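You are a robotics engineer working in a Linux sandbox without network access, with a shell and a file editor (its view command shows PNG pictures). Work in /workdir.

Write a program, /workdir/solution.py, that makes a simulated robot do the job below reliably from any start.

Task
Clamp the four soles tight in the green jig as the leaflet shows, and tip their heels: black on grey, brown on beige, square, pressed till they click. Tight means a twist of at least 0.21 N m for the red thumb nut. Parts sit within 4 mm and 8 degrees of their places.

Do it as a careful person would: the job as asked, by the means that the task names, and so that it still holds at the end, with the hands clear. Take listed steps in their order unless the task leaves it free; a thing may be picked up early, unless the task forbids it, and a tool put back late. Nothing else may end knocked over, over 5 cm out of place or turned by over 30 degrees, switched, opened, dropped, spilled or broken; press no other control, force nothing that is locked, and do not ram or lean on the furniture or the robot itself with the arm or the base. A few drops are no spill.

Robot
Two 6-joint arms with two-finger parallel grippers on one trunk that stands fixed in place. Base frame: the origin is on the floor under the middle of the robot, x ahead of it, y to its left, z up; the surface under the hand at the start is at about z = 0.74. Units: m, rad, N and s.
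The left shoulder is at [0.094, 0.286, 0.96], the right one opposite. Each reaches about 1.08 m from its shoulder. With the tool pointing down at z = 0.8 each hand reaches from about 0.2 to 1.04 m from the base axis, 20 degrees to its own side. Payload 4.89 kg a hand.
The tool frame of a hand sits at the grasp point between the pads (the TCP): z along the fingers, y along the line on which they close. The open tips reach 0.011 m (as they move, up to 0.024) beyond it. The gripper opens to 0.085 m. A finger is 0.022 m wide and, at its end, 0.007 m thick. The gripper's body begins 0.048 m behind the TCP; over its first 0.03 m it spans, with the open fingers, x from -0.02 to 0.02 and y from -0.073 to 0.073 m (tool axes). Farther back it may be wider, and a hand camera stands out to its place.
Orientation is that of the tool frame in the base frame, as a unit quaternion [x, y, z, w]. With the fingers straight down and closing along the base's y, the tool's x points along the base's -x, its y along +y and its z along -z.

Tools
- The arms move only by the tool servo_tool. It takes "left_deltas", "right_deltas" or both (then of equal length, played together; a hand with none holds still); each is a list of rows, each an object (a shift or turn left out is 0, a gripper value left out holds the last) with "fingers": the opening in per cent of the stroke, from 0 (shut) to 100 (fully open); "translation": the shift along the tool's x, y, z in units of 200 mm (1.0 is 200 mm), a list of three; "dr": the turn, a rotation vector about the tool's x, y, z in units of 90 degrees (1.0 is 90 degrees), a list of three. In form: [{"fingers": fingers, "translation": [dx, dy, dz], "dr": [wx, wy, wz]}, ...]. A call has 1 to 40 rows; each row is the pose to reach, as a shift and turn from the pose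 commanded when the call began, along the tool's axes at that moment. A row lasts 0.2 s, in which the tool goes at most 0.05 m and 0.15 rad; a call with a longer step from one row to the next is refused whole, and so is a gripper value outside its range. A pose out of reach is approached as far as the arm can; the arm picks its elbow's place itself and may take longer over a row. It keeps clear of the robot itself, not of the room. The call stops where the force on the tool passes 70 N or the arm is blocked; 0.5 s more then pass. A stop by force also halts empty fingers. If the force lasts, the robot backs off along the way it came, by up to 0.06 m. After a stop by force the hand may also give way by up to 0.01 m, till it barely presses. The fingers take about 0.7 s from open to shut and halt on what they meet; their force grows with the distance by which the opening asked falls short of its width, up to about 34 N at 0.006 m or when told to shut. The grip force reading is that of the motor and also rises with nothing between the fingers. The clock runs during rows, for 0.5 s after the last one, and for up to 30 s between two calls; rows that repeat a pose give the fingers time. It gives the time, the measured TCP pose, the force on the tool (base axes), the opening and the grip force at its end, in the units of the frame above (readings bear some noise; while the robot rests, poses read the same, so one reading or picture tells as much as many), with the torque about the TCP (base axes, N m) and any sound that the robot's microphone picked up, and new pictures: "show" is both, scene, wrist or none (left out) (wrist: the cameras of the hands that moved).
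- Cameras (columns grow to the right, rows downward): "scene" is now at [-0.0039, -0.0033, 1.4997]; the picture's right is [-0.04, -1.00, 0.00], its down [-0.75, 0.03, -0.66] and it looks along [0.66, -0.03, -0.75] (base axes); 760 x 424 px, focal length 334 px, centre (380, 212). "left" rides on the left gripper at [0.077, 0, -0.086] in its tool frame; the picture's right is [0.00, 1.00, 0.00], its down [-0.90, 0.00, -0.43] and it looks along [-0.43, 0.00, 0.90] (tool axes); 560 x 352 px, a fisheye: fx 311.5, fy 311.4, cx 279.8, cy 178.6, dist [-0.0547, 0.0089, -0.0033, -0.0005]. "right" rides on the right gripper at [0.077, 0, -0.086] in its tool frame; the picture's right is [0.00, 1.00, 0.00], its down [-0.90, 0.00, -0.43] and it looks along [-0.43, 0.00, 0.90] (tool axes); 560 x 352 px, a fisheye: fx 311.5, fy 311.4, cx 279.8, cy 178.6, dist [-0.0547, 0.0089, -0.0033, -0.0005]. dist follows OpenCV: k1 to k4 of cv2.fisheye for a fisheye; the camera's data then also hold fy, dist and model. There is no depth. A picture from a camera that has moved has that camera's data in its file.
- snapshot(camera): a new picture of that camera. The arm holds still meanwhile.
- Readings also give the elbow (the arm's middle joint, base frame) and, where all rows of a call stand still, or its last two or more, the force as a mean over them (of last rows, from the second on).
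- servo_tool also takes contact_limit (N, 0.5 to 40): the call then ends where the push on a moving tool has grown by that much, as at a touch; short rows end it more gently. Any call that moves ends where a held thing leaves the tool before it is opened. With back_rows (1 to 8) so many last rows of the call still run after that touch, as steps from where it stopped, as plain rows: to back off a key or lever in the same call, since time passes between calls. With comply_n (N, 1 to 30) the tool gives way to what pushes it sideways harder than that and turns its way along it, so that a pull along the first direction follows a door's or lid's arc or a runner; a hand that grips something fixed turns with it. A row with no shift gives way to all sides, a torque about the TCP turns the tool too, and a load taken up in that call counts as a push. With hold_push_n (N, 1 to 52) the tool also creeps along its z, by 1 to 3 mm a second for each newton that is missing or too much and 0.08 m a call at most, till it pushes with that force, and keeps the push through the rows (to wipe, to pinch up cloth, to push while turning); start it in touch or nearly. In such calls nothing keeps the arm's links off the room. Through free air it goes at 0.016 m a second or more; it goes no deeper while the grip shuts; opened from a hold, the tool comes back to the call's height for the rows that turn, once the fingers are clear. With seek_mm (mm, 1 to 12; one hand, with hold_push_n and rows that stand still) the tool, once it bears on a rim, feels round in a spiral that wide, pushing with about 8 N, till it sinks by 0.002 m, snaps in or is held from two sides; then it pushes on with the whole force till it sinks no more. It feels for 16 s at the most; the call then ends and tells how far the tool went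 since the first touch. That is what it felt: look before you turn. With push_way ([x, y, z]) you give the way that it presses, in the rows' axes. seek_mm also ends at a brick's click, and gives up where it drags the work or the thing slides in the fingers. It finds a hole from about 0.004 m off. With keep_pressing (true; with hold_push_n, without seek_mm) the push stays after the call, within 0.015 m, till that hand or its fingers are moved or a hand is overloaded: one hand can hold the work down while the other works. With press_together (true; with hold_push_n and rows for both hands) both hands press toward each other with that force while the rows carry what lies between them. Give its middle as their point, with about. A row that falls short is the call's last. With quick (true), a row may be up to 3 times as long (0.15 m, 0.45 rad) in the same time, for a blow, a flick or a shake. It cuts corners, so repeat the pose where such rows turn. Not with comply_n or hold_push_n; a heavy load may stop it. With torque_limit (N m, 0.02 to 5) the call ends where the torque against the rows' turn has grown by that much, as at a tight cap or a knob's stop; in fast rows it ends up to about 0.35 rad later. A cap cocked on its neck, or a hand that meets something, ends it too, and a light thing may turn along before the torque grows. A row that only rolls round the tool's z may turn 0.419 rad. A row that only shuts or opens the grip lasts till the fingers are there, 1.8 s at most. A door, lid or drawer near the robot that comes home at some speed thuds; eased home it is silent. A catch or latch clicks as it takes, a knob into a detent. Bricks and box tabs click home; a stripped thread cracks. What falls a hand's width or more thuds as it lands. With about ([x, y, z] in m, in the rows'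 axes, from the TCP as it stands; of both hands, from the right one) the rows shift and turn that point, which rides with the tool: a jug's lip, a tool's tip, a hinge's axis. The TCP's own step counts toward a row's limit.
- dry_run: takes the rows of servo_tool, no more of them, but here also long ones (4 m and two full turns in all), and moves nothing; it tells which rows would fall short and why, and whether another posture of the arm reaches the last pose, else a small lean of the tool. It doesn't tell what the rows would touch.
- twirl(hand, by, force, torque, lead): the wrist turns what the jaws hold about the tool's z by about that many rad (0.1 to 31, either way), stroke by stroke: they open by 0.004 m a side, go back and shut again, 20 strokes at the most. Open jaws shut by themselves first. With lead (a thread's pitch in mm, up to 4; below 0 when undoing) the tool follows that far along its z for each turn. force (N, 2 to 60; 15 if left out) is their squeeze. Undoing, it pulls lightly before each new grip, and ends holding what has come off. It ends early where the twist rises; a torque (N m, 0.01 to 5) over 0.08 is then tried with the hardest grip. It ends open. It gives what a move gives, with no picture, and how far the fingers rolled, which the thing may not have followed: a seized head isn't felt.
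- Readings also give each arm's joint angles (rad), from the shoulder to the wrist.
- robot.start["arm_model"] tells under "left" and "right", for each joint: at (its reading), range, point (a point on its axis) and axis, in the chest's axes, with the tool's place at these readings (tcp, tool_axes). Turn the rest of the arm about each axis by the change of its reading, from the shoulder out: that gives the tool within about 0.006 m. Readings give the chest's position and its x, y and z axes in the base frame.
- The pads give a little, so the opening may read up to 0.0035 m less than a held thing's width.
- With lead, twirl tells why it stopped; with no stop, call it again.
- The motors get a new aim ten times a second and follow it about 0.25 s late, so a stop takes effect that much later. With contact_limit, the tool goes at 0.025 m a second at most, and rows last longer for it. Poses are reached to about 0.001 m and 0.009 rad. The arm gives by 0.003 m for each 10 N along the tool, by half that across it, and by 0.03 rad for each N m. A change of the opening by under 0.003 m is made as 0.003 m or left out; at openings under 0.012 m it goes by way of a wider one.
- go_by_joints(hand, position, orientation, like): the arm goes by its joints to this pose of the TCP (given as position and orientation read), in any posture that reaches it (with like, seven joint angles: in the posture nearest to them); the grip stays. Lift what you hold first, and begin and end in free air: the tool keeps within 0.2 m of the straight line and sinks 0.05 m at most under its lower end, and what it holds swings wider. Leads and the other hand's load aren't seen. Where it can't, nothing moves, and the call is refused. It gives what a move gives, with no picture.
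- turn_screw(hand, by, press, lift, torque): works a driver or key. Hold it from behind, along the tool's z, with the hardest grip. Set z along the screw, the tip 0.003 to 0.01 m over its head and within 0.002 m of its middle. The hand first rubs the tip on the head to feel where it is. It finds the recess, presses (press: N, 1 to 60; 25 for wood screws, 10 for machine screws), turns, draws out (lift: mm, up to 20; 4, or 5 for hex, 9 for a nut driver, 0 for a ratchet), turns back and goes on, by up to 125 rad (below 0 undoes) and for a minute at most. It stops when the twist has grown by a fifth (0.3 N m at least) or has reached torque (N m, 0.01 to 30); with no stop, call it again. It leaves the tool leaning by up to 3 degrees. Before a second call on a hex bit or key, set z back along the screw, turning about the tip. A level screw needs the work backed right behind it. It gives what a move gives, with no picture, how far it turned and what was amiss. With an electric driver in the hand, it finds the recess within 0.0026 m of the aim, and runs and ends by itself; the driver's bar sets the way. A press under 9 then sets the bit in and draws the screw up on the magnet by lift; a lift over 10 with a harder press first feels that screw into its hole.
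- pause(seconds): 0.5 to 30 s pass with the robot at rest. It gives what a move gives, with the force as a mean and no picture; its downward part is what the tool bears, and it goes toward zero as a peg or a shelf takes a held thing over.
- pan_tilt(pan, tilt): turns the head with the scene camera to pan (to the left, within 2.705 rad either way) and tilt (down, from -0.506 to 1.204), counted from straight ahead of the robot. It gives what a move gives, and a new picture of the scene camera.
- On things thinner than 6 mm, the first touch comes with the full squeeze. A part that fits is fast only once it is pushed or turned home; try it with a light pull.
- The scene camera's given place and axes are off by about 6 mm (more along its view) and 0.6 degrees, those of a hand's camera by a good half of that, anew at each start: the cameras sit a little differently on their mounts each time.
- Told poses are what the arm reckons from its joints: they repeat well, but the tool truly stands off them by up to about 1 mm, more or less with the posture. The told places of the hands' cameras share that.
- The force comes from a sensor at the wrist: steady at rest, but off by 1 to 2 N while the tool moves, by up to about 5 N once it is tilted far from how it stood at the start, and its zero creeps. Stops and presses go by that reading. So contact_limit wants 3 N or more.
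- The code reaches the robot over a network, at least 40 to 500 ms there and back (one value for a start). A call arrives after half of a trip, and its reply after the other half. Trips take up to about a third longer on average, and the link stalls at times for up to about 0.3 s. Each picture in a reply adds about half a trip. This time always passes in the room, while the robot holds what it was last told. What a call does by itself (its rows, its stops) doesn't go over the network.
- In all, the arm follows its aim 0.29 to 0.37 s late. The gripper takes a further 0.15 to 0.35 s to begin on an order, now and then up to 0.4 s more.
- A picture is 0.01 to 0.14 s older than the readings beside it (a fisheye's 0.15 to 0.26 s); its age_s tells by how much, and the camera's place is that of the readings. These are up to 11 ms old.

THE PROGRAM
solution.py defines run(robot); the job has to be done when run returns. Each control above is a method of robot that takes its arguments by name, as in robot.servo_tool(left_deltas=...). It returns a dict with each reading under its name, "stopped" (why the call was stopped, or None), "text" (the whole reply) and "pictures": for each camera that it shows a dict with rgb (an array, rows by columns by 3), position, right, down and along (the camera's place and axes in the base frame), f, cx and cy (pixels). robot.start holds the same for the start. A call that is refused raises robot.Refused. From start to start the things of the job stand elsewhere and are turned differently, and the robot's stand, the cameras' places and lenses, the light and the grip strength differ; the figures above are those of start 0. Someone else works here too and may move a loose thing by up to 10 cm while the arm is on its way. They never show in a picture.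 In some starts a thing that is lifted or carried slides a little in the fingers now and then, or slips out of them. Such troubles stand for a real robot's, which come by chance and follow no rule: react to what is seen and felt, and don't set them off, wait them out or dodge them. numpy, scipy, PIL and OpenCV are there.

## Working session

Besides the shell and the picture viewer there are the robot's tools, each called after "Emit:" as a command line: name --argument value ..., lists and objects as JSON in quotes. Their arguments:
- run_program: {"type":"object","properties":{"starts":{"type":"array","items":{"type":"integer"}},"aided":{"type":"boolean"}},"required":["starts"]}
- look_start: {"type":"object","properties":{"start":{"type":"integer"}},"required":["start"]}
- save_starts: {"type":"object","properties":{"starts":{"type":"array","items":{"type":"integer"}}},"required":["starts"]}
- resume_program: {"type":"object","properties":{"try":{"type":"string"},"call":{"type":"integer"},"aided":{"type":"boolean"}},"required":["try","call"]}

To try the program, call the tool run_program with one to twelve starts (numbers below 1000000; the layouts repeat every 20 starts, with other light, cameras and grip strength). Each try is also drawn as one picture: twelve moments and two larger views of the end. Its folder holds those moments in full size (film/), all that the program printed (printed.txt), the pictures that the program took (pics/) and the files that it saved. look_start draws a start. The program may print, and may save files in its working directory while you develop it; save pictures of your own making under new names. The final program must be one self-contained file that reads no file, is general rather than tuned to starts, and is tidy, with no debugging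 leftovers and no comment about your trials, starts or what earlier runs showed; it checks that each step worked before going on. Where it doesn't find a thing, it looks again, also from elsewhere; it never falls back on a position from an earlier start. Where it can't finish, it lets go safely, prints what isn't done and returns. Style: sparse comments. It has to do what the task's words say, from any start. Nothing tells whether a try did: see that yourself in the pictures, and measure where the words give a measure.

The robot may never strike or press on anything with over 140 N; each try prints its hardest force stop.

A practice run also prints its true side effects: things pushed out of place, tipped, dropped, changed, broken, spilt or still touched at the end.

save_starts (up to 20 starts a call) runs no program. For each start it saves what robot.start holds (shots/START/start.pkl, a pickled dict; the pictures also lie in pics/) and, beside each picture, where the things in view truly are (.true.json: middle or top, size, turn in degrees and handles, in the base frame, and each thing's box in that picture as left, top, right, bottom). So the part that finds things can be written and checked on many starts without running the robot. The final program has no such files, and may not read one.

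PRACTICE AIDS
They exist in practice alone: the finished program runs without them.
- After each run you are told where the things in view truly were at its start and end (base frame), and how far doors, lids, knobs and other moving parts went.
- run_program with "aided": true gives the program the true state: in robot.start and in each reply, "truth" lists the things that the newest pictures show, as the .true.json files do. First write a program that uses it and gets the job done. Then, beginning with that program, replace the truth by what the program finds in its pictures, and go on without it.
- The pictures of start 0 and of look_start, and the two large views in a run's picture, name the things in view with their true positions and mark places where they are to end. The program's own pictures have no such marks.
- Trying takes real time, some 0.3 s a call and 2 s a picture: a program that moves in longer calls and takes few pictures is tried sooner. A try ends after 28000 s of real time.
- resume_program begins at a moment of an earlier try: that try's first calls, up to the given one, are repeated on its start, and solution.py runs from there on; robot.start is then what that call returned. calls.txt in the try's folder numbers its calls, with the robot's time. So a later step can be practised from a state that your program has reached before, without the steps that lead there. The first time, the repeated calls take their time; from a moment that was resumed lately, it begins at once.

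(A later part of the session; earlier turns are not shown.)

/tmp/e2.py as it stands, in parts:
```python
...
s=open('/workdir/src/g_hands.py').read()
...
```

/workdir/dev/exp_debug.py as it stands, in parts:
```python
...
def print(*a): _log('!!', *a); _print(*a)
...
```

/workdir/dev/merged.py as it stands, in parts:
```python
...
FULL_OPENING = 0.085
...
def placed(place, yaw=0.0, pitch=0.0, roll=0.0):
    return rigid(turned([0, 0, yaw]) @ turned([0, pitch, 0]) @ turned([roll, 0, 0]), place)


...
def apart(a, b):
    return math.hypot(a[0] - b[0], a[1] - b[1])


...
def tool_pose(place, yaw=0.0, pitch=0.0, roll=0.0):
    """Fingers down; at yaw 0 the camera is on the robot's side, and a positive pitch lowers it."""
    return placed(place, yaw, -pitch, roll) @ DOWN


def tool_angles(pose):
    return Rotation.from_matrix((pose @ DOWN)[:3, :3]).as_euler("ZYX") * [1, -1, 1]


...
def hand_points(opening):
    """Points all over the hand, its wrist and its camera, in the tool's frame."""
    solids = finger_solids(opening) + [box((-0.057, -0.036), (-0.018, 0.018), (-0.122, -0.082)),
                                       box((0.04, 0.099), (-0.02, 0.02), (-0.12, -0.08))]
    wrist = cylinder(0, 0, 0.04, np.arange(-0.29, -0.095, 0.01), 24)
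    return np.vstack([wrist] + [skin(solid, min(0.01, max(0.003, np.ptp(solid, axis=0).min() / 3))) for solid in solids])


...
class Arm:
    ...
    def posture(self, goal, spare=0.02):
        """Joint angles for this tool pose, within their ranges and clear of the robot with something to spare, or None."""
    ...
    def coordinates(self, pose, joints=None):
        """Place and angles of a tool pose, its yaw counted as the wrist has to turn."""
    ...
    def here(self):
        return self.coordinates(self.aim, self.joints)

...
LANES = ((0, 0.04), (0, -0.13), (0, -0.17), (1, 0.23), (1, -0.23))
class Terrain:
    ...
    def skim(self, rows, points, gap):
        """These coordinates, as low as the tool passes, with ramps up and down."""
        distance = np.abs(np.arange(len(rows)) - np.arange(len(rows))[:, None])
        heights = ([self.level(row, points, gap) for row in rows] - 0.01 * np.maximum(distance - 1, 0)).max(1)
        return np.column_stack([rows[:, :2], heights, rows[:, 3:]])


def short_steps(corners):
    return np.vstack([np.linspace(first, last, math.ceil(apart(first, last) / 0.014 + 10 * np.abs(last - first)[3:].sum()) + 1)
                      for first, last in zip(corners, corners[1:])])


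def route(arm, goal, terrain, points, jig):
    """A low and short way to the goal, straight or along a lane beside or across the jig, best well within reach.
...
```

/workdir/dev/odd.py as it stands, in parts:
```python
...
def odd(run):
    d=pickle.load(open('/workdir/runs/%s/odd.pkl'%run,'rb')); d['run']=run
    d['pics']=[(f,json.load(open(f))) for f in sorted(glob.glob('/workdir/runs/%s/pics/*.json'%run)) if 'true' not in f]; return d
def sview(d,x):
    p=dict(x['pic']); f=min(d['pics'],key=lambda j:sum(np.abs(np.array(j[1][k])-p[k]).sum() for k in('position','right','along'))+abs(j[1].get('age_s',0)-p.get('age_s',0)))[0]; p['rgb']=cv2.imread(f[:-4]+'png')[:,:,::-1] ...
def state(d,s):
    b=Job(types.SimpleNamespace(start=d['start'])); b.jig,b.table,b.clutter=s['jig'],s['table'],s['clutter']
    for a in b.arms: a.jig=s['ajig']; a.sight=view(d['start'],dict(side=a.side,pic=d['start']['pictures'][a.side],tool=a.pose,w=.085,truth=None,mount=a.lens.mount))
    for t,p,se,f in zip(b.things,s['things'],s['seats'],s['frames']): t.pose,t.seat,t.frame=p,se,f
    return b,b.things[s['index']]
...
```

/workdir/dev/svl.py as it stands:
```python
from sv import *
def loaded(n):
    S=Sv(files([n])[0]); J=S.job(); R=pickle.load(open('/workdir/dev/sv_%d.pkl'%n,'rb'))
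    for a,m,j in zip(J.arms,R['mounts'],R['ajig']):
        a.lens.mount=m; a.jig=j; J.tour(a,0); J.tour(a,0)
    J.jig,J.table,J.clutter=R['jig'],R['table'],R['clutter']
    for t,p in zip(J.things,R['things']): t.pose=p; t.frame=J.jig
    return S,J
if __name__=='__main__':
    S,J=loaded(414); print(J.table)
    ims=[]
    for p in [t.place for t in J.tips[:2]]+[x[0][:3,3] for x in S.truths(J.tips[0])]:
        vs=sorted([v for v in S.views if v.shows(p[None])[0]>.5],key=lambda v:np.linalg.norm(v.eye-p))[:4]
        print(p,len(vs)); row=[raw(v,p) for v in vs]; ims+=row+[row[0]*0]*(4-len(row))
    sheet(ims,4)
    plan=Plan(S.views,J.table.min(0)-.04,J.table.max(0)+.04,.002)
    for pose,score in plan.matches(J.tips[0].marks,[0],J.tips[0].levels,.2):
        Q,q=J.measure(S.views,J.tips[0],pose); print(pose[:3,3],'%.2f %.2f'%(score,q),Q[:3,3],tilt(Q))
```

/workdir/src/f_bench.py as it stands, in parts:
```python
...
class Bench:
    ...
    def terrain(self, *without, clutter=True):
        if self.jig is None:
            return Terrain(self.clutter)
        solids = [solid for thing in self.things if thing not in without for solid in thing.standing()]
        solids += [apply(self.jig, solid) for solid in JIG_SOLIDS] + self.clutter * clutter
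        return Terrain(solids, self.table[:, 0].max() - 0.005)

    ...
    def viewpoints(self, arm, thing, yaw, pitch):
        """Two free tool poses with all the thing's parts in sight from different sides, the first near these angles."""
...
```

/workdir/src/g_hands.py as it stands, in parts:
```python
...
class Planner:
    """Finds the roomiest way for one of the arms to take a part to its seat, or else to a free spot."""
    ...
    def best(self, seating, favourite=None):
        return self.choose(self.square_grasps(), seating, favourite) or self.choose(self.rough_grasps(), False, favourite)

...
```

Emit:
run_program --starts '[600,601,602,603,604,605,606,607,608,609]'

```text
start 600: the program ran to its end; ended at 1289 s after 333 calls; force stops 0; side effects: none; picture: runs/047_start600/film.png
truly, at the start (base frame, m): left grey sandal sole middle [0.618, 0.263, 0.763], turned -178.0 degrees; right grey sandal sole middle [0.618, -0.263, 0.763], turned 179.0 degrees; left beige sandal sole middle [0.618, 0.369, 0.763], turned 179.0 degrees; right beige sandal sole middle [0.561, -0.402, 0.763], turned 180.0 degrees; clamp bar middle [0.792, 0.123, 0.747], turned 90.0 degrees; red thumb nut middle [0.814, 0.35, 0.749], turned -23.0 degrees; red thumb nut middle [0.628, 0.453, 0.749], turned 167.0 degrees; black peg tip middle [0.806, -0.231, 0.748], turned 64.0 degrees; black peg tip middle [0.862, -0.427, 0.748], turned -114.0 degrees; brown peg tip middle [0.904, -0.268, 0.748], turned -102.0 degrees; brown peg tip middle [0.571, -0.046, 0.76], turned 11.0 degrees; water coupling middle [0.645, 0.525, 0.772], turned 90.0 degrees; copper sprue bush middle [0.7, 0.525, 0.762], turned -90.0 degrees; guide pillar middle [0.765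, 0.525, 0.792], turned -90.0 degrees; drilled holder middle [0.705, 0.525, 0.753], turned -90.0 degrees; seat core middle [0.55, 0.525, 0.748], turned -90.0 degrees
truly, at the end (base frame, m): left grey sandal sole middle [0.618, 0.143, 0.775], turned 180.0 degrees; right grey sandal sole middle [0.618, 0.046, 0.775], turned -180.0 degrees; left beige sandal sole middle [0.618, -0.046, 0.775], turned -180.0 degrees; right beige sandal sole middle [0.618, -0.144, 0.775], turned 180.0 degrees; clamp bar middle [0.658, 0.0, 0.773], turned 90.0 degrees; red thumb nut middle [0.658, 0.095, 0.789], turned -47.0 degrees; red thumb nut middle [0.658, -0.095, 0.789], turned 126.0 degrees; black peg tip middle [0.724, 0.047, 0.794], turned 90.0 degrees; black peg tip middle [0.723, 0.142, 0.794], turned -90.0 degrees; brown peg tip middle [0.724, -0.143, 0.795], turned 179.0 degrees; brown peg tip middle [0.723, -0.047, 0.794], turned 0.0 degrees; cavity block middle [0.55, 0.602, 0.766], turned -90.0 degrees; brass thumb nut middle [0.53, 0.69, 0.749], turned 90.0 degrees; seat core middle [0.55, 0.525, 0.748], turned -90.0 degrees; core pin middle [0.53, 0.765, 0.758], turned -90.0 degrees; water coupling middle [0.645, 0.525, 0.772], turned 90.0 degrees
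The soles are clamped and the heels are tipped.

start 601: the program ran to its end; ended at 1474 s after 370 calls; force stops 0; side effects: none; picture: runs/047_start601/film.png
truly, at the start (base frame, m): left grey sandal sole middle [0.624, 0.363, 0.763], turned 179.0 degrees; right grey sandal sole middle [0.611, -0.161, 0.763], turned 179.0 degrees; left beige sandal sole middle [0.585, 0.5, 0.763], turned 163.0 degrees; right beige sandal sole middle [0.581, -0.276, 0.763], turned 175.0 degrees; clamp bar middle [0.809, 0.079, 0.747], turned -91.0 degrees; red thumb nut middle [0.879, 0.485, 0.749], turned -140.0 degrees; red thumb nut middle [0.888, 0.388, 0.749], turned -25.0 degrees; black peg tip middle [0.694, 0.002, 0.76], turned -5.0 degrees; black peg tip middle [0.612, -0.066, 0.76], turned 38.0 degrees; brown peg tip middle [0.771, 0.065, 0.748], turned -88.0 degrees; brown peg tip middle [0.747, -0.343, 0.748], turned 85.0 degrees; water coupling middle [0.645, 0.625, 0.772], turned 90.0 degrees; seat core middle [0.55, 0.625, 0.748], turned -90.0 degrees; copper sprue bush middle [0.7, 0.625, 0.762], turned -90.0 degrees; tip holder middle [0.805, -0.215, 0.753], turned -90.0 degrees; drilled holder middle [0.705, 0.625, 0.753], turned -90.0 degrees
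truly, at the end (base frame, m): left grey sandal sole middle [0.619, 0.244, 0.775], turned -180.0 degrees; right grey sandal sole middle [0.618, 0.147, 0.775], turned -180.0 degrees; left beige sandal sole middle [0.619, 0.054, 0.775], turned 180.0 degrees; right beige sandal sole middle [0.618, -0.044, 0.775], turned 180.0 degrees; clamp bar middle [0.658, 0.101, 0.773], turned -90.0 degrees; red thumb nut middle [0.658, 0.195, 0.789], turned -161.0 degrees; red thumb nut middle [0.658, 0.005, 0.789], turned -23.0 degrees; black peg tip middle [0.725, 0.243, 0.794], turned 0.0 degrees; black peg tip middle [0.724, 0.148, 0.795], turned 0.0 degrees; brown peg tip middle [0.725, 0.052, 0.794], turned -90.0 degrees; brown peg tip middle [0.723, -0.043, 0.795], turned 90.0 degrees; seat core middle [0.55, 0.625, 0.748], turned -90.0 degrees; cavity block middle [0.55, 0.702, 0.766], turned -90.0 degrees; water coupling middle [0.645, 0.625, 0.772], turned 90.0 degrees; brass thumb nut middle [0.53, 0.79, 0.749], turned 90.0 degrees; cavity block middle [0.65, 0.702, 0.766], turned 90.0 degrees
The soles are clamped and the heels are tipped.

start 602: the program ran to its end; ended at 1542 s after 372 calls; force stops 0; side effects: none; picture: runs/047_start602/film.png
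truly, at the start (base frame, m): left grey sandal sole middle [0.649, 0.11, 0.763], turned 180.0 degrees; right grey sandal sole middle [0.549, -0.376, 0.764], turned 171.0 degrees; left beige sandal sole middle [0.504, 0.226, 0.763], turned -173.0 degrees; right beige sandal sole middle [0.547, -0.537, 0.763], turned 18.0 degrees; clamp bar middle [0.795, -0.135, 0.747], turned -91.0 degrees; red thumb nut middle [0.841, 0.164, 0.749], turned -71.0 degrees; red thumb nut middle [0.959, 0.165, 0.749], turned 54.0 degrees; black peg tip middle [0.865, -0.461, 0.748], turned 152.0 degrees; black peg tip middle [0.727, -0.275, 0.76], turned 26.0 degrees; brown peg tip middle [0.641, -0.12, 0.76], turned 159.0 degrees; brown peg tip middle [0.671, -0.264, 0.76], turned -8.0 degrees; water coupling middle [0.645, 0.375, 0.772], turned 90.0 degrees; seat core middle [0.55, 0.375, 0.748], turned -90.0 degrees; tip holder middle [0.805, -0.465, 0.753], turned -90.0 degrees; copper sprue bush middle [0.7, 0.375, 0.762], turned -90.0 degrees; drilled holder middle [0.705, 0.375, 0.753], turned -90.0 degrees
truly, at the end (base frame, m): left grey sandal sole middle [0.618, -0.007, 0.775], turned -180.0 degrees; right grey sandal sole middle [0.618, -0.103, 0.775], turned -180.0 degrees; left beige sandal sole middle [0.618, -0.197, 0.775], turned 180.0 degrees; right beige sandal sole middle [0.619, -0.294, 0.775], turned -180.0 degrees; clamp bar middle [0.658, -0.151, 0.773], turned -90.0 degrees; red thumb nut middle [0.658, -0.055, 0.789], turned -89.0 degrees; red thumb nut middle [0.658, -0.245, 0.789], turned 49.0 degrees; black peg tip middle [0.723, -0.102, 0.795], turned -180.0 degrees; black peg tip middle [0.723, -0.008, 0.794], turned 90.0 degrees; brown peg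 tip middle [0.723, -0.198, 0.794], turned -179.0 degrees; core pin middle [0.53, 0.615, 0.758], turned -90.0 degrees; brass thumb nut middle [0.53, 0.54, 0.749], turned 90.0 degrees; cavity block middle [0.55, 0.452, 0.766], turned -90.0 degrees; cavity block middle [0.65, 0.452, 0.766], turned 90.0 degrees; seat core middle [0.55, 0.375, 0.748], turned -90.0 degrees; water coupling middle [0.645, 0.375, 0.772], turned 90.0 degrees
The soles are clamped and the heels are tipped.

start 603: the program ran to its end; ended at 1287 s after 342 calls; force stops 0; side effects: none; picture: runs/047_start603/film.png
truly, at the start (base frame, m): left grey sandal sole middle [0.631, 0.213, 0.763], turned -180.0 degrees; right grey sandal sole middle [0.641, -0.312, 0.763], turned 180.0 degrees; left beige sandal sole middle [0.639, 0.343, 0.763], turned 172.0 degrees; right beige sandal sole middle [0.569, -0.444, 0.763], turned 175.0 degrees; clamp bar middle [0.791, -0.04, 0.747], turned -89.0 degrees; red thumb nut middle [0.952, 0.238, 0.749], turned 81.0 degrees; red thumb nut middle [0.829, 0.229, 0.749], turned 104.0 degrees; black peg tip middle [0.602, -0.157, 0.76], turned 102.0 degrees; black peg tip middle [0.869, -0.347, 0.748], turned 81.0 degrees; brown peg tip middle [0.772, -0.398, 0.748], turned 6.0 degrees; brown peg tip middle [0.887, -0.459, 0.748], turned 27.0 degrees; water coupling middle [0.645, 0.475, 0.772], turned 90.0 degrees; guide pillar middle [0.765, 0.475, 0.792], turned -90.0 degrees; copper sprue bush middle [0.7, 0.475, 0.762], turned -90.0 degrees; drilled holder middle [0.705, 0.475, 0.753], turned -90.0 degrees; seat core middle [0.55, 0.475, 0.748], turned -90.0 degrees
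truly, at the end (base frame, m): left grey sandal sole middle [0.619, 0.094, 0.775], turned -180.0 degrees; right grey sandal sole middle [0.618, -0.004, 0.775], turned 180.0 degrees; left beige sandal sole middle [0.618, -0.097, 0.775], turned -180.0 degrees; right beige sandal sole middle [0.618, -0.194, 0.775], turned 180.0 degrees; clamp bar middle [0.658, -0.05, 0.773], turned -90.0 degrees; red thumb nut middle [0.658, -0.145, 0.789], turned 87.0 degrees; red thumb nut middle [0.658, 0.045, 0.789], turned 93.0 degrees; black peg tip middle [0.723, -0.003, 0.794], turned 90.0 degrees; black peg tip middle [0.724, 0.093, 0.794], turned 90.0 degrees; brown peg tip middle [0.724, -0.193, 0.794], turned 1.0 degrees; brown peg tip middle [0.723, -0.097, 0.794], turned 0.0 degrees; cavity block middle [0.55, 0.552, 0.766], turned -90.0 degrees; brass thumb nut middle [0.53, 0.64, 0.749], turned 90.0 degrees; core pin middle [0.53, 0.715, 0.758], turned -90.0 degrees; seat core middle [0.55, 0.475, 0.748], turned -90.0 degrees; cavity block middle [0.65, 0.552, 0.766], turned 90.0 degrees
The soles are clamped and the heels are tipped.

start 604: the program ran to its end; ended at 1437 s after 373 calls; force stops 0; side effects: none; picture: runs/047_start604/film.png
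truly, at the start (base frame, m): left grey sandal sole middle [0.658, 0.316, 0.763], turned 174.0 degrees; right grey sandal sole middle [0.741, -0.207, 0.763], turned -180.0 degrees; left beige sandal sole middle [0.628, 0.44, 0.763], turned 175.0 degrees; right beige sandal sole middle [0.743, -0.31, 0.763], turned -179.0 degrees; clamp bar middle [0.912, 0.047, 0.747], turned -90.0 degrees; red thumb nut middle [0.881, 0.323, 0.749], turned -95.0 degrees; red thumb nut middle [0.942, 0.388, 0.749], turned -87.0 degrees; black peg tip middle [0.869, 0.044, 0.748], turned -61.0 degrees; black peg tip middle [0.933, -0.381, 0.748], turned -28.0 degrees; brown peg tip middle [0.887, -0.026, 0.748], turned 65.0 degrees; brown peg tip middle [0.668, -0.393, 0.748], turned 117.0 degrees; tip holder middle [0.905, -0.265, 0.753], turned -90.0 degrees; water coupling middle [0.745, 0.575, 0.772], turned 90.0 degrees; seat core middle [0.65, 0.575, 0.748], turned -90.0 degrees; copper sprue bush middle [0.8, 0.575, 0.762], turned -90.0 degrees; guide pillar middle [0.865, 0.575, 0.792], turned -90.0 degrees
truly, at the end (base frame, m): left grey sandal sole middle [0.719, 0.195, 0.775], turned 180.0 degrees; right grey sandal sole middle [0.719, 0.097, 0.775], turned -180.0 degrees; left beige sandal sole middle [0.719, 0.005, 0.775], turned 180.0 degrees; right beige sandal sole middle [0.719, -0.093, 0.775], turned -180.0 degrees; clamp bar middle [0.758, 0.051, 0.773], turned -90.0 degrees; red thumb nut middle [0.758, -0.045, 0.789], turned -119.0 degrees; red thumb nut middle [0.758, 0.145, 0.789], turned -109.0 degrees; black peg tip middle [0.825, 0.193, 0.795], turned -90.0 degrees; black peg tip middle [0.825, 0.099, 0.794], turned 0.0 degrees; brown peg tip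 middle [0.825, 0.004, 0.794], turned 90.0 degrees; cavity block middle [0.65, 0.652, 0.766], turned -90.0 degrees; seat core middle [0.65, 0.575, 0.748], turned -90.0 degrees; brass thumb nut middle [0.63, 0.74, 0.749], turned 90.0 degrees; water coupling middle [0.745, 0.575, 0.772], turned 90.0 degrees; cavity block middle [0.75, 0.652, 0.766], turned 90.0 degrees; copper sprue bush middle [0.8, 0.575, 0.762], turned -90.0 degrees
Trying to move the brown tip aside: there is no free way.
Trying to move the brown tip aside: there is no free way.
Trying to move the brown tip aside: there is no free way.
The soles are clamped and the heels are tipped.

start 605: the program ran to its end; ended at 1400 s after 382 calls; force stops 1, the hardest at 70 N; side effects: none; picture: runs/047_start605/film.png
truly, at the start (base frame, m): left grey sandal sole middle [0.618, 0.363, 0.763], turned -178.0 degrees; right grey sandal sole middle [0.595, -0.167, 0.763], turned 175.0 degrees; left beige sandal sole middle [0.548, 0.494, 0.763], turned -179.0 degrees; right beige sandal sole middle [0.606, -0.32, 0.763], turned 20.0 degrees; clamp bar middle [0.806, 0.138, 0.747], turned -91.0 degrees; red thumb nut middle [0.947, 0.37, 0.749], turned -80.0 degrees; red thumb nut middle [0.79, 0.407, 0.749], turned 94.0 degrees; black peg tip middle [0.605, -0.004, 0.76], turned -104.0 degrees; black peg tip middle [0.834, -0.154, 0.748], turned -100.0 degrees; brown peg tip middle [0.704, 0.012, 0.76], turned -128.0 degrees; brown peg tip middle [0.772, 0.008, 0.748], turned 123.0 degrees; tip holder middle [0.802, -0.179, 0.753], turned -90.0 degrees; water coupling middle [0.645, 0.625, 0.772], turned 90.0 degrees; guide pillar middle [0.765, 0.625, 0.792], turned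 -90.0 degrees; copper sprue bush middle [0.7, 0.625, 0.762], turned -90.0 degrees; tipping leaflet middle [0.937, 0.1, 0.873], turned -90.0 degrees
truly, at the end (base frame, m): left grey sandal sole middle [0.618, 0.244, 0.775], turned -180.0 degrees; right grey sandal sole middle [0.618, 0.146, 0.775], turned -180.0 degrees; left beige sandal sole middle [0.618, 0.053, 0.775], turned -180.0 degrees; right beige sandal sole middle [0.619, -0.043, 0.775], turned -180.0 degrees; clamp bar middle [0.658, 0.1, 0.773], turned -90.0 degrees; red thumb nut middle [0.658, 0.005, 0.789], turned -75.0 degrees; red thumb nut middle [0.658, 0.195, 0.789], turned 90.0 degrees; black peg tip middle [0.724, 0.147, 0.794], turned -90.0 degrees; black peg tip middle [0.723, 0.243, 0.794], turned -90.0 degrees; brown peg tip middle [0.723, 0.052, 0.794], turned 0.0 degrees; brown peg tip middle [0.725, -0.041, 0.794], turned 90.0 degrees; seat core middle [0.55, 0.625, 0.748], turned -90.0 degrees; cavity block middle [0.55, 0.702, 0.766], turned -90.0 degrees; water coupling middle [0.645, 0.625, 0.772], turned 90.0 degrees; brass thumb nut middle [0.53, 0.79, 0.749], turned 90.0 degrees; cavity block middle [0.65, 0.702, 0.766], turned 90.0 degrees
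Trying to move the brown tip aside: the brown tip wasn't caught.
The soles are clamped and the heels are tipped.

start 606: the program ran to its end; ended at 1335 s after 343 calls; force stops 0; side effects: none; picture: runs/047_start606/film.png
truly, at the start (base frame, m): left grey sandal sole middle [0.571, 0.26, 0.763], turned -179.0 degrees; right grey sandal sole middle [0.668, -0.263, 0.763], turned 179.0 degrees; left beige sandal sole middle [0.665, 0.368, 0.763], turned 179.0 degrees; right beige sandal sole middle [0.666, -0.372, 0.763], turned 179.0 degrees; clamp bar middle [0.85, 0.0, 0.747], turned -90.0 degrees; red thumb nut middle [0.651, 0.457, 0.749], turned 31.0 degrees; red thumb nut middle [0.883, 0.402, 0.749], turned 120.0 degrees; black peg tip middle [0.713, -0.073, 0.76], turned 75.0 degrees; black peg tip middle [0.854, -0.2, 0.748], turned 110.0 degrees; brown peg tip middle [0.776, 0.143, 0.76], turned 66.0 degrees; brown peg tip middle [0.634, -0.445, 0.748], turned -79.0 degrees; water coupling middle [0.695, 0.525, 0.772], turned 90.0 degrees; copper sprue bush middle [0.75, 0.525, 0.762], turned -90.0 degrees; seat core middle [0.6, 0.525, 0.748], turned -90.0 degrees; guide pillar middle [0.815, 0.525, 0.792], turned -90.0 degrees; drilled holder middle [0.755, 0.525, 0.753], turned -90.0 degrees
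truly, at the end (base frame, m): left grey sandal sole middle [0.669, 0.143, 0.775], turned 180.0 degrees; right grey sandal sole middle [0.668, 0.047, 0.775], turned 180.0 degrees; left beige sandal sole middle [0.668, -0.047, 0.775], turned 180.0 degrees; right beige sandal sole middle [0.669, -0.144, 0.775], turned -180.0 degrees; clamp bar middle [0.707, 0.0, 0.773], turned -90.0 degrees; red thumb nut middle [0.708, -0.095, 0.789], turned -17.0 degrees; red thumb nut middle [0.708, 0.095, 0.789], turned 96.0 degrees; black peg tip middle [0.774, 0.142, 0.795], turned 0.0 degrees; black peg tip middle [0.774, 0.048, 0.794], turned 90.0 degrees; brown peg tip middle [0.775, -0.142, 0.794], turned 90.0 degrees; brown peg tip middle [0.773, -0.048, 0.794], turned -90.0 degrees; cavity block middle [0.6, 0.602, 0.766], turned -90.0 degrees; brass thumb nut middle [0.58, 0.69, 0.749], turned 90.0 degrees; seat core middle [0.6, 0.525, 0.748], turned -90.0 degrees; core pin middle [0.58, 0.765, 0.758], turned -90.0 degrees; cavity block middle [0.7, 0.602, 0.766], turned 90.0 degrees
The soles are clamped and the heels are tipped.

start 607: the program ran to its end; ended at 1363 s after 335 calls; force stops 0; side effects: none; picture: runs/047_start607/film.png
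truly, at the start (base frame, m): left grey sandal sole middle [0.618, 0.213, 0.763], turned -178.0 degrees; right grey sandal sole middle [0.618, -0.313, 0.763], turned 179.0 degrees; left beige sandal sole middle [0.592, 0.342, 0.763], turned 172.0 degrees; right beige sandal sole middle [0.608, -0.422, 0.763], turned 178.0 degrees; clamp bar middle [0.802, -0.06, 0.747], turned -92.0 degrees; red thumb nut middle [0.786, 0.229, 0.749], turned -131.0 degrees; red thumb nut middle [0.83, 0.3, 0.749], turned -76.0 degrees; black peg tip middle [0.791, -0.25, 0.748], turned 117.0 degrees; black peg tip middle [0.719, -0.104, 0.76], turned -144.0 degrees; brown peg tip middle [0.776, -0.511, 0.748], turned -64.0 degrees; brown peg tip middle [0.848, -0.286, 0.748], turned 42.0 degrees; water coupling middle [0.645, 0.475, 0.772], turned 90.0 degrees; copper sprue bush middle [0.7, 0.475, 0.762], turned -90.0 degrees; guide pillar middle [0.765, 0.475, 0.792], turned -90.0 degrees; seat core middle [0.55, 0.475, 0.748], turned -90.0 degrees; drilled holder middle [0.705, 0.475, 0.753], turned -90.0 degrees
truly, at the end (base frame, m): left grey sandal sole middle [0.618, 0.093, 0.775], turned 180.0 degrees; right grey sandal sole middle [0.618, -0.003, 0.775], turned -180.0 degrees; left beige sandal sole middle [0.619, -0.096, 0.775], turned -180.0 degrees; right beige sandal sole middle [0.618, -0.193, 0.775], turned -180.0 degrees; clamp bar middle [0.659, -0.051, 0.773], turned -90.0 degrees; red thumb nut middle [0.658, -0.145, 0.789], turned -158.0 degrees; red thumb nut middle [0.658, 0.045, 0.789], turned -94.0 degrees; black peg tip middle [0.724, -0.001, 0.794], turned 90.0 degrees; black peg tip middle [0.723, 0.091, 0.794], turned 180.0 degrees; brown peg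 tip middle [0.724, -0.097, 0.794], turned -89.0 degrees; brown peg tip middle [0.724, -0.192, 0.794], turned 0.0 degrees; cavity block middle [0.55, 0.552, 0.766], turned -90.0 degrees; brass thumb nut middle [0.53, 0.64, 0.749], turned 90.0 degrees; core pin middle [0.53, 0.715, 0.758], turned -90.0 degrees; seat core middle [0.55, 0.475, 0.748], turned -90.0 degrees; cavity block middle [0.65, 0.552, 0.766], turned 90.0 degrees
The soles are clamped and the heels are tipped.

start 608: the program ran to its end; ended at 1418 s after 354 calls; force stops 0; side effects: none; picture: runs/047_start608/film.png
truly, at the start (base frame, m): left grey sandal sole middle [0.536, 0.297, 0.763], turned 7.0 degrees; right grey sandal sole middle [0.639, -0.209, 0.763], turned 0.0 degrees; left beige sandal sole middle [0.661, 0.464, 0.763], turned -169.0 degrees; right beige sandal sole middle [0.681, -0.326, 0.763], turned 172.0 degrees; clamp bar middle [0.844, 0.056, 0.747], turned -88.0 degrees; red thumb nut middle [0.942, 0.451, 0.749], turned -72.0 degrees; red thumb nut middle [1.001, 0.358, 0.749], turned -81.0 degrees; black peg tip middle [0.924, -0.307, 0.748], turned 146.0 degrees; black peg tip middle [0.815, -0.15, 0.748], turned 43.0 degrees; brown peg tip middle [0.921, -0.356, 0.748], turned 92.0 degrees; brown peg tip middle [0.881, -0.347, 0.748], turned -136.0 degrees; tip holder middle [0.855, -0.265, 0.753], turned -90.0 degrees; seat core middle [0.6, 0.575, 0.748], turned -90.0 degrees; water coupling middle [0.695, 0.575, 0.772], turned 90.0 degrees; cavity block middle [0.6, 0.652, 0.766], turned -90.0 degrees; copper sprue bush middle [0.75, 0.575, 0.762], turned -90.0 degrees
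truly, at the end (base frame, m): left grey sandal sole middle [0.668, 0.193, 0.775], turned 180.0 degrees; right grey sandal sole middle [0.668, 0.096, 0.775], turned 180.0 degrees; left beige sandal sole middle [0.669, 0.004, 0.775], turned 179.0 degrees; right beige sandal sole middle [0.668, -0.094, 0.775], turned 180.0 degrees; clamp bar middle [0.709, 0.049, 0.773], turned -90.0 degrees; red thumb nut middle [0.708, 0.145, 0.789], turned -80.0 degrees; red thumb nut middle [0.708, -0.045, 0.789], turned -76.0 degrees; black peg tip middle [0.774, 0.192, 0.794], turned -180.0 degrees; black peg tip middle [0.773, 0.096, 0.794], turned 90.0 degrees; brown peg tip middle [0.775, 0.002, 0.794], turned 90.0 degrees; cavity block middle [0.6, 0.652, 0.766], turned -90.0 degrees; seat core middle [0.6, 0.575, 0.748], turned -90.0 degrees; brass thumb nut middle [0.58, 0.74, 0.749], turned 90.0 degrees; water coupling middle [0.695, 0.575, 0.772], turned 90.0 degrees; core pin middle [0.58, 0.815, 0.758], turned -90.0 degrees; cavity block middle [0.7, 0.652, 0.766], turned 90.0 degrees
The soles are clamped and the heels are tipped.

start 609: the program ran to its end; ended at 1596 s after 415 calls; force stops 0; side effects: none; picture: runs/047_start609/film.png
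truly, at the start (base frame, m): left grey sandal sole middle [0.609, 0.217, 0.763], turned 179.0 degrees; right grey sandal sole middle [0.599, -0.319, 0.763], turned 173.0 degrees; left beige sandal sole middle [0.859, 0.354, 0.763], turned -12.0 degrees; right beige sandal sole middle [0.544, -0.485, 0.763], turned 13.0 degrees; clamp bar middle [0.798, -0.047, 0.747], turned -91.0 degrees; red thumb nut middle [0.773, 0.181, 0.749], turned 108.0 degrees; red thumb nut middle [0.833, 0.248, 0.749], turned 4.0 degrees; black peg tip middle [0.832, -0.188, 0.752], turned 174.0 degrees; black peg tip middle [0.741, -0.198, 0.76], turned -156.0 degrees; brown peg tip middle [0.682, -0.059, 0.76], turned -121.0 degrees; brown peg tip middle [0.853, -0.449, 0.748], turned 79.0 degrees; seat core middle [0.55, 0.475, 0.748], turned -90.0 degrees; water coupling middle [0.645, 0.475, 0.772], turned 90.0 degrees; copper sprue bush middle [0.7, 0.475, 0.762], turned -90.0 degrees; drilled holder middle [0.705, 0.475, 0.753], turned -90.0 degrees; cavity block middle [0.55, 0.552, 0.766], turned -90.0 degrees
truly, at the end (base frame, m): left grey sandal sole middle [0.619, 0.094, 0.775], turned 180.0 degrees; right grey sandal sole middle [0.618, -0.004, 0.775], turned 180.0 degrees; left beige sandal sole middle [0.619, -0.097, 0.775], turned -180.0 degrees; right beige sandal sole middle [0.618, -0.194, 0.775], turned 180.0 degrees; clamp bar middle [0.657, -0.05, 0.773], turned -90.0 degrees; red thumb nut middle [0.658, 0.045, 0.789], turned 97.0 degrees; red thumb nut middle [0.658, -0.145, 0.789], turned -4.0 degrees; black peg tip middle [0.724, -0.003, 0.794], turned 91.0 degrees; black peg tip middle [0.725, 0.092, 0.794], turned 85.0 degrees; brown peg tip middle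 [0.724, -0.098, 0.795], turned -90.0 degrees; cavity block middle [0.55, 0.552, 0.766], turned -90.0 degrees; brass thumb nut middle [0.53, 0.64, 0.749], turned 90.0 degrees; core pin middle [0.53, 0.715, 0.758], turned -90.0 degrees; seat core middle [0.55, 0.475, 0.748], turned -90.0 degrees; cavity block middle [0.65, 0.552, 0.766], turned 90.0 degrees; water coupling middle [0.645, 0.475, 0.772], turned 90.0 degrees
Trying to move the black tip aside: the black tip slipped out.
The soles are clamped and the heels are tipped.
```

```bash
cd /workdir; ls runs | tail -3; echo == 604; grep -n -B4 -A2 "no free way" runs/047_start604/log.txt | cut -c1-200 | head -40; echo == 605; grep -n -B7 -A7 "wasn't caught" runs/047_start605/log.txt | cut -c1-230; grep -n "limit" runs/047_start605/log.txt | grep -v "'contact_limit'" | cut -c1-260
```

```text
047_start607
047_start608
047_start609
== 604
5-[29 143s]   held w 0.0182 off [-0.3  0.2  0.3]
6-[35 164s]   hover off [-0.1 -0.1 12.2] w 0.0182 
7-[36 168s]     servo_tool {'contact_limit': 3} left [ 0.4571 -0.0003  0.7779] F [0.3, -0.4, 0.3] w 0.0182 stopped in row 16 (left hand): touch
8-[38 171s] PUT_ASIDE brown tip [ 0.8869 -0.0256  0.756 ] cpu 48
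9:[39 178s] !! Trying to move the brown tip aside: there is no free way.
10-[39 178s] PUT_ASIDE brown tip [ 0.8869 -0.0256  0.756 ] cpu 50
11:[39 178s] !! Trying to move the brown tip aside: there is no free way.
12-[39 178s] PUT_ASIDE brown tip [ 0.8869 -0.0256  0.756 ] cpu 52
13:[39 178s] !! Trying to move the brown tip aside: there is no free way.
14-[59 264s] SURVEY jig [0.7572 0.0504] [('leaflet', [0.944, 0.046, 0.74]), ('other leaflet', [0.898, 0.846, 0.74]), ('tip holder', [0.905, -0.265, 0.74]), ('left grey sole', [0.658, 0.315, 0.74]), ('
15-[59 264s] PUT_ASIDE brown tip [ 0.8869 -0.0256  0.756 ] cpu 67
== 605
5-[27 134s]   held w 0.0181 off [-0.3 -0.1  0. ]
6-[30 145s]   hover off [-0.4  0.1 11.7] w 0.0181 
7-[31 149s]     servo_tool {'contact_limit': 3} right [0.3564 0.0001 0.773 ] F [0.1, 0.1, 0.8] w 0.0181 stopped in row 15 (right hand): touch
8-[33 151s] PUT_ASIDE brown tip [0.7037 0.0112 0.7669] cpu 52
9-[37 168s]   saw brown tip q0.77 [0.704  0.0116 0.7662] yaw 53 tilt 0.0 moved 0.9  
10-[37 168s]   take left [0.704  0.0116 0.7896] [-0.65  0.   -0.  ] 0.028  -> [0.3573 0.1    0.7776] [0. 0. 0.] 0.028 False
11-[41 177s]     shut on 0.0 [0.7043 0.0114 0.7899]
12:[42 178s] !! Trying to move the brown tip aside: the brown tip wasn't caught.
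13-[42 178s] PUT_ASIDE brown tip [0.704  0.0116 0.7662] cpu 55
14-[45 189s]   saw brown tip q0.00 [0.7096 0.0224 0.7582] yaw 59 tilt 47.4 moved 14.6  
15-[45 189s] SEEK brown tip [0.704  0.0116 0.7662]
16-[48 203s]   found [0.7036 0.1032 0.7598] tilt 52
17-[50 215s]   saw brown tip q0.76 [0.7036 0.1032 0.7598] yaw -16 tilt 51.9 moved 0.0  
18-[50 215s]   take left [0.7061 0.1038 0.7854] [-0.25 -0.5  -0.05] 0.028  -> [0.3385 0.1    0.7719] [0.   0.41 0.  ] 0.028 False
19-[54 229s]   held w 0.0185 off [-0.  -0.2 -0.1]
123:[320 1224s]     servo_tool {'hold_push_n': 30} left [0.7253 0.1473 0.8267] F [-0.4, 0.8, 1.5] w 0.0 heard: snap|stops so far: 1, the hardest at 70 N|stopped in row 3 (left hand): the force on the tool passed its limit at 70 N (the readings are from after t
```

```bash
cd /workdir; grep -n -A14 "PUT black tip" runs/047_start609/log.txt | cut -c1-200 | head -34; grep -n "PRESS" -A5 runs/047_start609/log.txt | grep "saw" | cut -c1-200
```

```text
84:[234 1022s] PUT black tip [ 0.4463 -0.283   0.748 ] cpu 72
85-[237 1038s]   saw left grey sole q0.99 [0.6192 0.0936 0.7519] yaw -0 tilt 0.1 moved 0.2 seat [ 0.7  1.  -0.1] -0.3 
86-[239 1048s]   saw black tip q0.74 [ 0.4467 -0.2826  0.748 ] yaw -170 tilt 63.0 moved 0.6  
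87-[239 1048s]   take left [ 0.4457 -0.2828  0.7737] [0.17 0.45 0.  ] 0.028  -> [0.7246 0.0706 0.8184] [-1.57 -0.65  0.  ] 0.028 True
88-[245 1061s]   held w 0.0181 off [0.4 0.6 0.8]
89-[250 1085s]   hover off [ 0.2  0.3 14.3] w 0.0181 
90-[251 1088s]     servo_tool {'contact_limit': 3} left [0.7243 0.0695 0.8219] F [-1.6, 0.7, 1.1] w 0.0181 stopped in row 14 (left hand): touch
91-[252 1090s]     servo_tool {'contact_limit': 6} left [0.7246 0.0692 0.8204] F [-2.1, 0.8, 0.0] w 0.0181 stopped in row 6 (left hand): touch
92-[253 1107s]     servo_tool {'hold_push_n': 10, 'seek_mm': 3} left [0.723  0.0687 0.8171] F [-3.0, 1.1, 7.2] w 0.0181 the left tool went since the first touch: [-0.0017, -0.0005, -0.0025]
93-[254 1108s]     servo_tool {'contact_limit': 3} left [0.7229 0.0687 0.8171] F [-1.9, 0.5, 1.0] w 0.0181 stopped in row 3 (left hand): touch
94-[258 1118s]   saw black tip q0.74 [0.7244 0.0924 0.8081] yaw 84 tilt 19.8 moved 3.4 seat [-0.4 -0.6  7.8] -6.1 
95:[258 1118s] PUT black tip [0.7244 0.0924 0.8081] cpu 82
96-[260 1130s]   saw black tip q0.83 [0.7237 0.0916 0.8068] yaw 84 tilt 6.3 moved 1.7 seat [-1.  -1.4  6.5] -5.9 
97-[260 1130s] PRESS black tip [0.7237 0.0916 0.8068] cpu 84
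98-[263 1137s]     servo_tool {'contact_limit': 3} left [0.7236 0.092  0.8324] F [-1.6, -0.1, 0.9] w 0.0 stopped in row 9 (left hand): touch
99-[264 1140s]     servo_tool {'hold_push_n': 20} left [0.7236 0.0919 0.8306] F [-2.8, 1.9, 19.6] w 0.0 
100-[265 1143s]     servo_tool {'hold_push_n': 30} left [0.7239 0.0922 0.8259] F [-5.4, 3.0, 29.7] w 0.0 heard: snap
101-[268 1150s]   saw black tip q0.67 [0.7249 0.0922 0.8002] yaw 85 tilt 0.0 moved 1.3 seat [ 0.1 -0.8 -0.1] -4.4 
102:[268 1150s] PUT black tip [ 0.8368 -0.1885  0.7476] cpu 85
103-[271 1166s]   saw black tip q0.80 [ 0.8333 -0.1879  0.7542] yaw -6 tilt 0.0 moved 7.5  
104-[271 1166s]   take right [ 0.8343 -0.188   0.7745] [-0.1  -0.15  0.  ] 0.028  -> [ 0.7252 -0.002   0.826 ] [ 0.   -0.15  0.  ] 0.028 True
105-[275 1174s]   held w 0.0181 off [-0.6 -0.4  0. ]
106-[278 1180s]   hover off [ 0.2 -0.  14.3] w 0.0181 
107-[279 1183s]     servo_tool {'contact_limit': 3} right [ 0.7247 -0.0021  0.8327] F [1.0, -0.6, 0.8] w 0.0181 stopped in row 11 (right hand): touch
108-[280 1185s]     servo_tool {'contact_limit': 6} right [ 0.725  -0.0019  0.8326] F [1.0, -0.5, 1.5] w 0.0181 stopped in row 6 (right hand): touch
109-[281 1202s]     servo_tool {'hold_push_n': 10, 'seek_mm': 3} right [0.7241 0.0012 0.831 ] F [-1.9, -3.3, 8.6] w 0.0181 the right tool went since the first touch: [-0.0012, 0.003, -0.0014]
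110-[282 1203s]     servo_tool {'contact_limit': 3} right [0.7244 0.0015 0.831 ] F [0.7, -0.6, 1.3] w 0.0181 stopped in row 3 (right hand): touch
111-[283 1220s]     servo_tool {'hold_push_n': 10, 'seek_mm': 5} right [0.7191 0.0046 0.8247] F [0.0, -1.0, 7.8] w 0.0181 the right tool went since the first touch: [-0.0053, 0.0029, -0.0063]
112-[284 1222s]     servo_tool {'contact_limit': 3} right [0.7188 0.0045 0.8246] F [0.6, -0.6, 1.0] w 0.0181 stopped in row 3 (right hand): touch
113-[288 1230s]   saw black tip q0.66 [0.7209 0.0044 0.8007] yaw 179 tilt 169.8 moved 4.3 seat [-3.4  6.4  0.5] -1.6 
114:[288 1230s] PUT black tip [0.7209 0.0044 0.8007] cpu 90
115-[291 1248s]   saw black tip q0.74 [0.7208 0.0039 0.8006] yaw 2 tilt 180.0 moved 0.5 seat [-4.   6.   0.4] 1.5 
116-[291 1248s]   take left [0.7203 0.0203 0.8204] [ 1.6 -1.1 -0. ] 0.028  -> [0.3371 0.1    0.7679] [0.   0.47 0.  ] 0.028 False
117-[295 1261s]   held w 0.0181 off [0.2 0.  0.1]
101-[268 1150s]   saw black tip q0.67 [0.7249 0.0922 0.8002] yaw 85 tilt 0.0 moved 1.3 seat [ 0.1 -0.8 -0.1] -4.4 
135-[337 1391s]   saw black tip q0.66 [ 0.7238 -0.0028  0.7995] yaw 2 tilt 0.0 moved 1.6 seat [-0.5 -1.1 -0.9] 1.1 
148-[366 1464s]   saw brown tip q0.72 [ 0.7239 -0.0973  0.7993] yaw -1 tilt 0.0 moved 1.5 seat [ 0.2 -0.  -1.5] -1.0 
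150-[368 1470s]   saw right beige sole q0.91 [ 0.619  -0.1922  0.7519] yaw 1 tilt 0.2 moved 0.5 seat [ 0.8  0.2 -0.1] 0.6 
174-[414 1591s]   saw brown tip q0.78 [ 0.7238 -0.193   0.7996] yaw 90 tilt 0.0 moved 1.5 seat [-0.6 -1.9 -0.9] -0.9 
```

```bash
cd /workdir; cat dev/odd.py | head -40; sed -n 1,5p runs/047_start604/log.txt | cut -c1-420; sed -n 36,41p runs/047_start604/calls.txt | cut -c1-250; ls runs/047_start604 runs/047_start604/pics | head -40
```

```text
from svl import *
def odd(run):
    d=pickle.load(open('/workdir/runs/%s/odd.pkl'%run,'rb')); d['run']=run
    d['pics']=[(f,json.load(open(f))) for f in sorted(glob.glob('/workdir/runs/%s/pics/*.json'%run)) if 'true' not in f]; return d
def sview(d,x):
    p=dict(x['pic']); f=min(d['pics'],key=lambda j:sum(np.abs(np.array(j[1][k])-p[k]).sum() for k in('position','right','along'))+abs(j[1].get('age_s',0)-p.get('age_s',0)))[0]; p['rgb']=cv2.imread(f[:-4]+'png')[:,:,::-1].copy(); return view(d['start'],dict(x,pic=p))
def state(d,s):
    b=Job(types.SimpleNamespace(start=d['start'])); b.jig,b.table,b.clutter=s['jig'],s['table'],s['clutter']
    for a in b.arms: a.jig=s['ajig']; a.sight=view(d['start'],dict(side=a.side,pic=d['start']['pictures'][a.side],tool=a.pose,w=.085,truth=None,mount=a.lens.mount))
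    for t,p,se,f in zip(b.things,s['things'],s['seats'],s['frames']): t.pose,t.seat,t.frame=p,se,f
    return b,b.things[s['index']]
def show(specs,half=None):
    ims=[]
    for run,call in specs:
        d=odd(run); s=min(d['shots'],key=lambda s:abs(s['views'][-1]['call']-call)); b,th=state(d,s); h=half or (45 if isinstance(th,Small) else 220)
        for x in s['views']:
            v=sview(d,x); ims+=[crop(v,th,s['pose'],h,330)]
    sheet(ims,4)
if __name__=='__main__': show([(a.split(':')[0],int(a.split(':')[1])) for a in sys.argv[1:]])
[22 90s] SURVEY jig [0.7572 0.0504] [('leaflet', [0.944, 0.046, 0.74]), ('other leaflet', [0.898, 0.846, 0.74]), ('tip holder', [0.905, -0.265, 0.74]), ('left grey sole', [0.658, 0.315, 0.74]), ('right grey sole', [0.741, -0.205, 0.74]), ('left beige sole', [0.628, 0.439, 0.74]), ('right beige sole', [0.743, -0.309, 0.74]), ('clamp bar', [0.912, 0.047, 0.747]), ('red nut', [0.942, 0.388, 0.752]), ('red nut', [0.881, 
[22 90s] PUT_ASIDE black tip [0.8689 0.0443 0.7543] cpu 45
[25 134s]   saw black tip q0.81 [0.8695 0.0443 0.7542] yaw 30 tilt 0.0 moved 0.6  
[25 134s]   take left [0.8695 0.0443 0.7776] [0.52 0.   0.  ] 0.028  -> [ 0.4572 -0.      0.7776] [0. 0. 0.] 0.028 False
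[29 143s]   held w 0.0182 off [-0.3  0.2  0.3]
36 167.9 s servo_tool
37 169.3 s servo_tool
38 170.7 s servo_tool
39 177.6 s servo_tool
40 183.8 s servo_tool
41 188.8 s servo_tool
runs/047_start604:
calls.txt
film
film.png
log.txt
map1.pkl
map2.pkl
odd.pkl
pics
printed.txt
solution.py

runs/047_start604/pics:
000_left.json
000_left.png
000_right.json
000_right.png
000_scene.json
000_scene.png
004_scene.json
004_scene.png
005_left.json
005_left.png
007_left.json
007_left.png
008_left.json
008_left.png
010_left.json
010_left.png
011_left.json
011_left.png
013_left.json
013_left.png
014_left.json
014_left.png
016_left.json
016_left.png
017_left.json
017_left.png
020_right.json
```

```bash
cd /workdir/dev; export OMP_NUM_THREADS=1 OPENBLAS_NUM_THREADS=1; cat > troute.py <<'E'
from odd import *
np.set_printoptions(precision=3,suppress=True,linewidth=200)
d=odd('047_start604'); s=d['shots'][0]; b,th=state(d,s)
th.pose=placed([.457,0,.7542]); tip=[t for t in b.tips if apart(t.place,[.8869,-.0256])<.01][0]
arm=b.arms[0]; arm.sight=sview(d,s['views'][-1])
def at(pose):
    arm.pose=arm.aim=pose; arm.joints=arm.posture(pose,0)
at(tool_pose([.457,0,.81]))
m=Planner(b,tip).best(False); print(m.arm.side, m.grasp.tool[:3,3], tool_angles(m.grasp.tool))
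y,p=tool_angles(m.grasp.tool)[:2]
poses=b.viewpoints(m.arm,tip,y,p)[::-1]
for q in poses: print(q[:3,3],tool_angles(q), m.arm.posture(q))
at(poses[0]); pts=hand_points(FULL_OPENING); T=b.terrain()
for goal in poses:
    start,end=arm.here(),arm.coordinates(goal)
    rows=T.skim(short_steps([start,end]),pts,.015); print(start,end,len(rows),rows[:,2])
    try: print(route(arm,goal,T,pts,b.jig))
    except Trouble as t: print(t)
E
python3 troute.py
```

```text
right [ 0.886 -0.025  0.779] [-0.454  0.15   0.   ]
[ 0.877 -0.01   0.829] [-0.978  0.25  -0.   ] [0.382 1.277 0.    0.358 1.687 1.815 1.354]
[ 0.87  -0.017  0.829] [-0.454  0.25   0.   ] [0.361 1.115 0.    0.715 2.004 1.752 0.8  ]
[ 0.877 -0.01   0.829 -0.978  0.25  -0.   ] [ 0.877 -0.01   0.829 -0.978  0.25  -0.   ] 1 [0.785]
[array([ 0.877, -0.01 ,  0.829, -0.978,  0.25 , -0.   ]), array([ 0.877, -0.01 ,  0.829, -0.978,  0.25 , -0.   ]), array([ 0.877, -0.01 ,  0.829, -0.978,  0.25 , -0.   ])]
[ 0.877 -0.01   0.829 -0.978  0.25  -0.   ] [ 0.87  -0.017  0.829 -0.454  0.25   0.   ] 7 [0.785 0.785 0.782 0.782 0.782 0.782 0.782]
[array([ 0.877, -0.01 ,  0.829, -0.978,  0.25 , -0.   ]), array([ 0.87 , -0.017,  0.829, -0.454,  0.25 ,  0.   ]), array([ 0.87 , -0.017,  0.829, -0.454,  0.25 ,  0.   ])]
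```

```bash
cd /workdir/dev; export OMP_NUM_THREADS=1 OPENBLAS_NUM_THREADS=1; cat >> troute.py <<'E'
print('----')
arm=b.arms[1]; at(tool_pose([.42,-.6,1.0])); goal=poses[0]
start,end=arm.here(),arm.coordinates(goal)
ways=[[start,end]]+[[start,*(np.where(np.arange(6)==axis,b.jig[axis,3]+o,c) for c in (start,end)),end] for axis,o in LANES]
for corners in ways:
    rows=T.skim(short_steps(corners),pts,.015); level=rows[:,2].max()
    way=[np.r_[c[:2],max(c[2],level),c[3:]] for c in corners]; rows=short_steps(way)
    bad=[r for r in rows if arm.posture(tool_pose(r[:3],*r[3:]),0) is None]
    print('level %.3f'%level,len(rows),len(bad),bad[:1],bad[-1:])
E
python3 troute.py | sed -n '/----/,$p'
```

```text
----
level 0.928 67 2 [array([ 0.87 , -0.019,  0.929, -0.963,  0.246, -0.   ])] [array([ 0.877, -0.01 ,  0.928, -0.978,  0.25 , -0.   ])]
level 0.928 91 2 [array([ 0.863, -0.01 ,  0.928, -0.978,  0.25 , -0.   ])] [array([ 0.877, -0.01 ,  0.928, -0.978,  0.25 , -0.   ])]
level 0.928 91 1 [array([ 0.877, -0.01 ,  0.928, -0.978,  0.25 , -0.   ])] [array([ 0.877, -0.01 ,  0.928, -0.978,  0.25 , -0.   ])]
level 0.928 91 1 [array([ 0.877, -0.01 ,  0.928, -0.978,  0.25 , -0.   ])] [array([ 0.877, -0.01 ,  0.928, -0.978,  0.25 , -0.   ])]
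level 0.928 132 49 [array([ 0.613,  0.28 ,  0.97 , -0.413,  0.106, -0.   ])] [array([ 0.877, -0.01 ,  0.928, -0.978,  0.25 , -0.   ])]
level 0.928 92 2 [array([ 0.877, -0.023,  0.928, -0.978,  0.25 , -0.   ])] [array([ 0.877, -0.01 ,  0.928, -0.978,  0.25 , -0.   ])]
```

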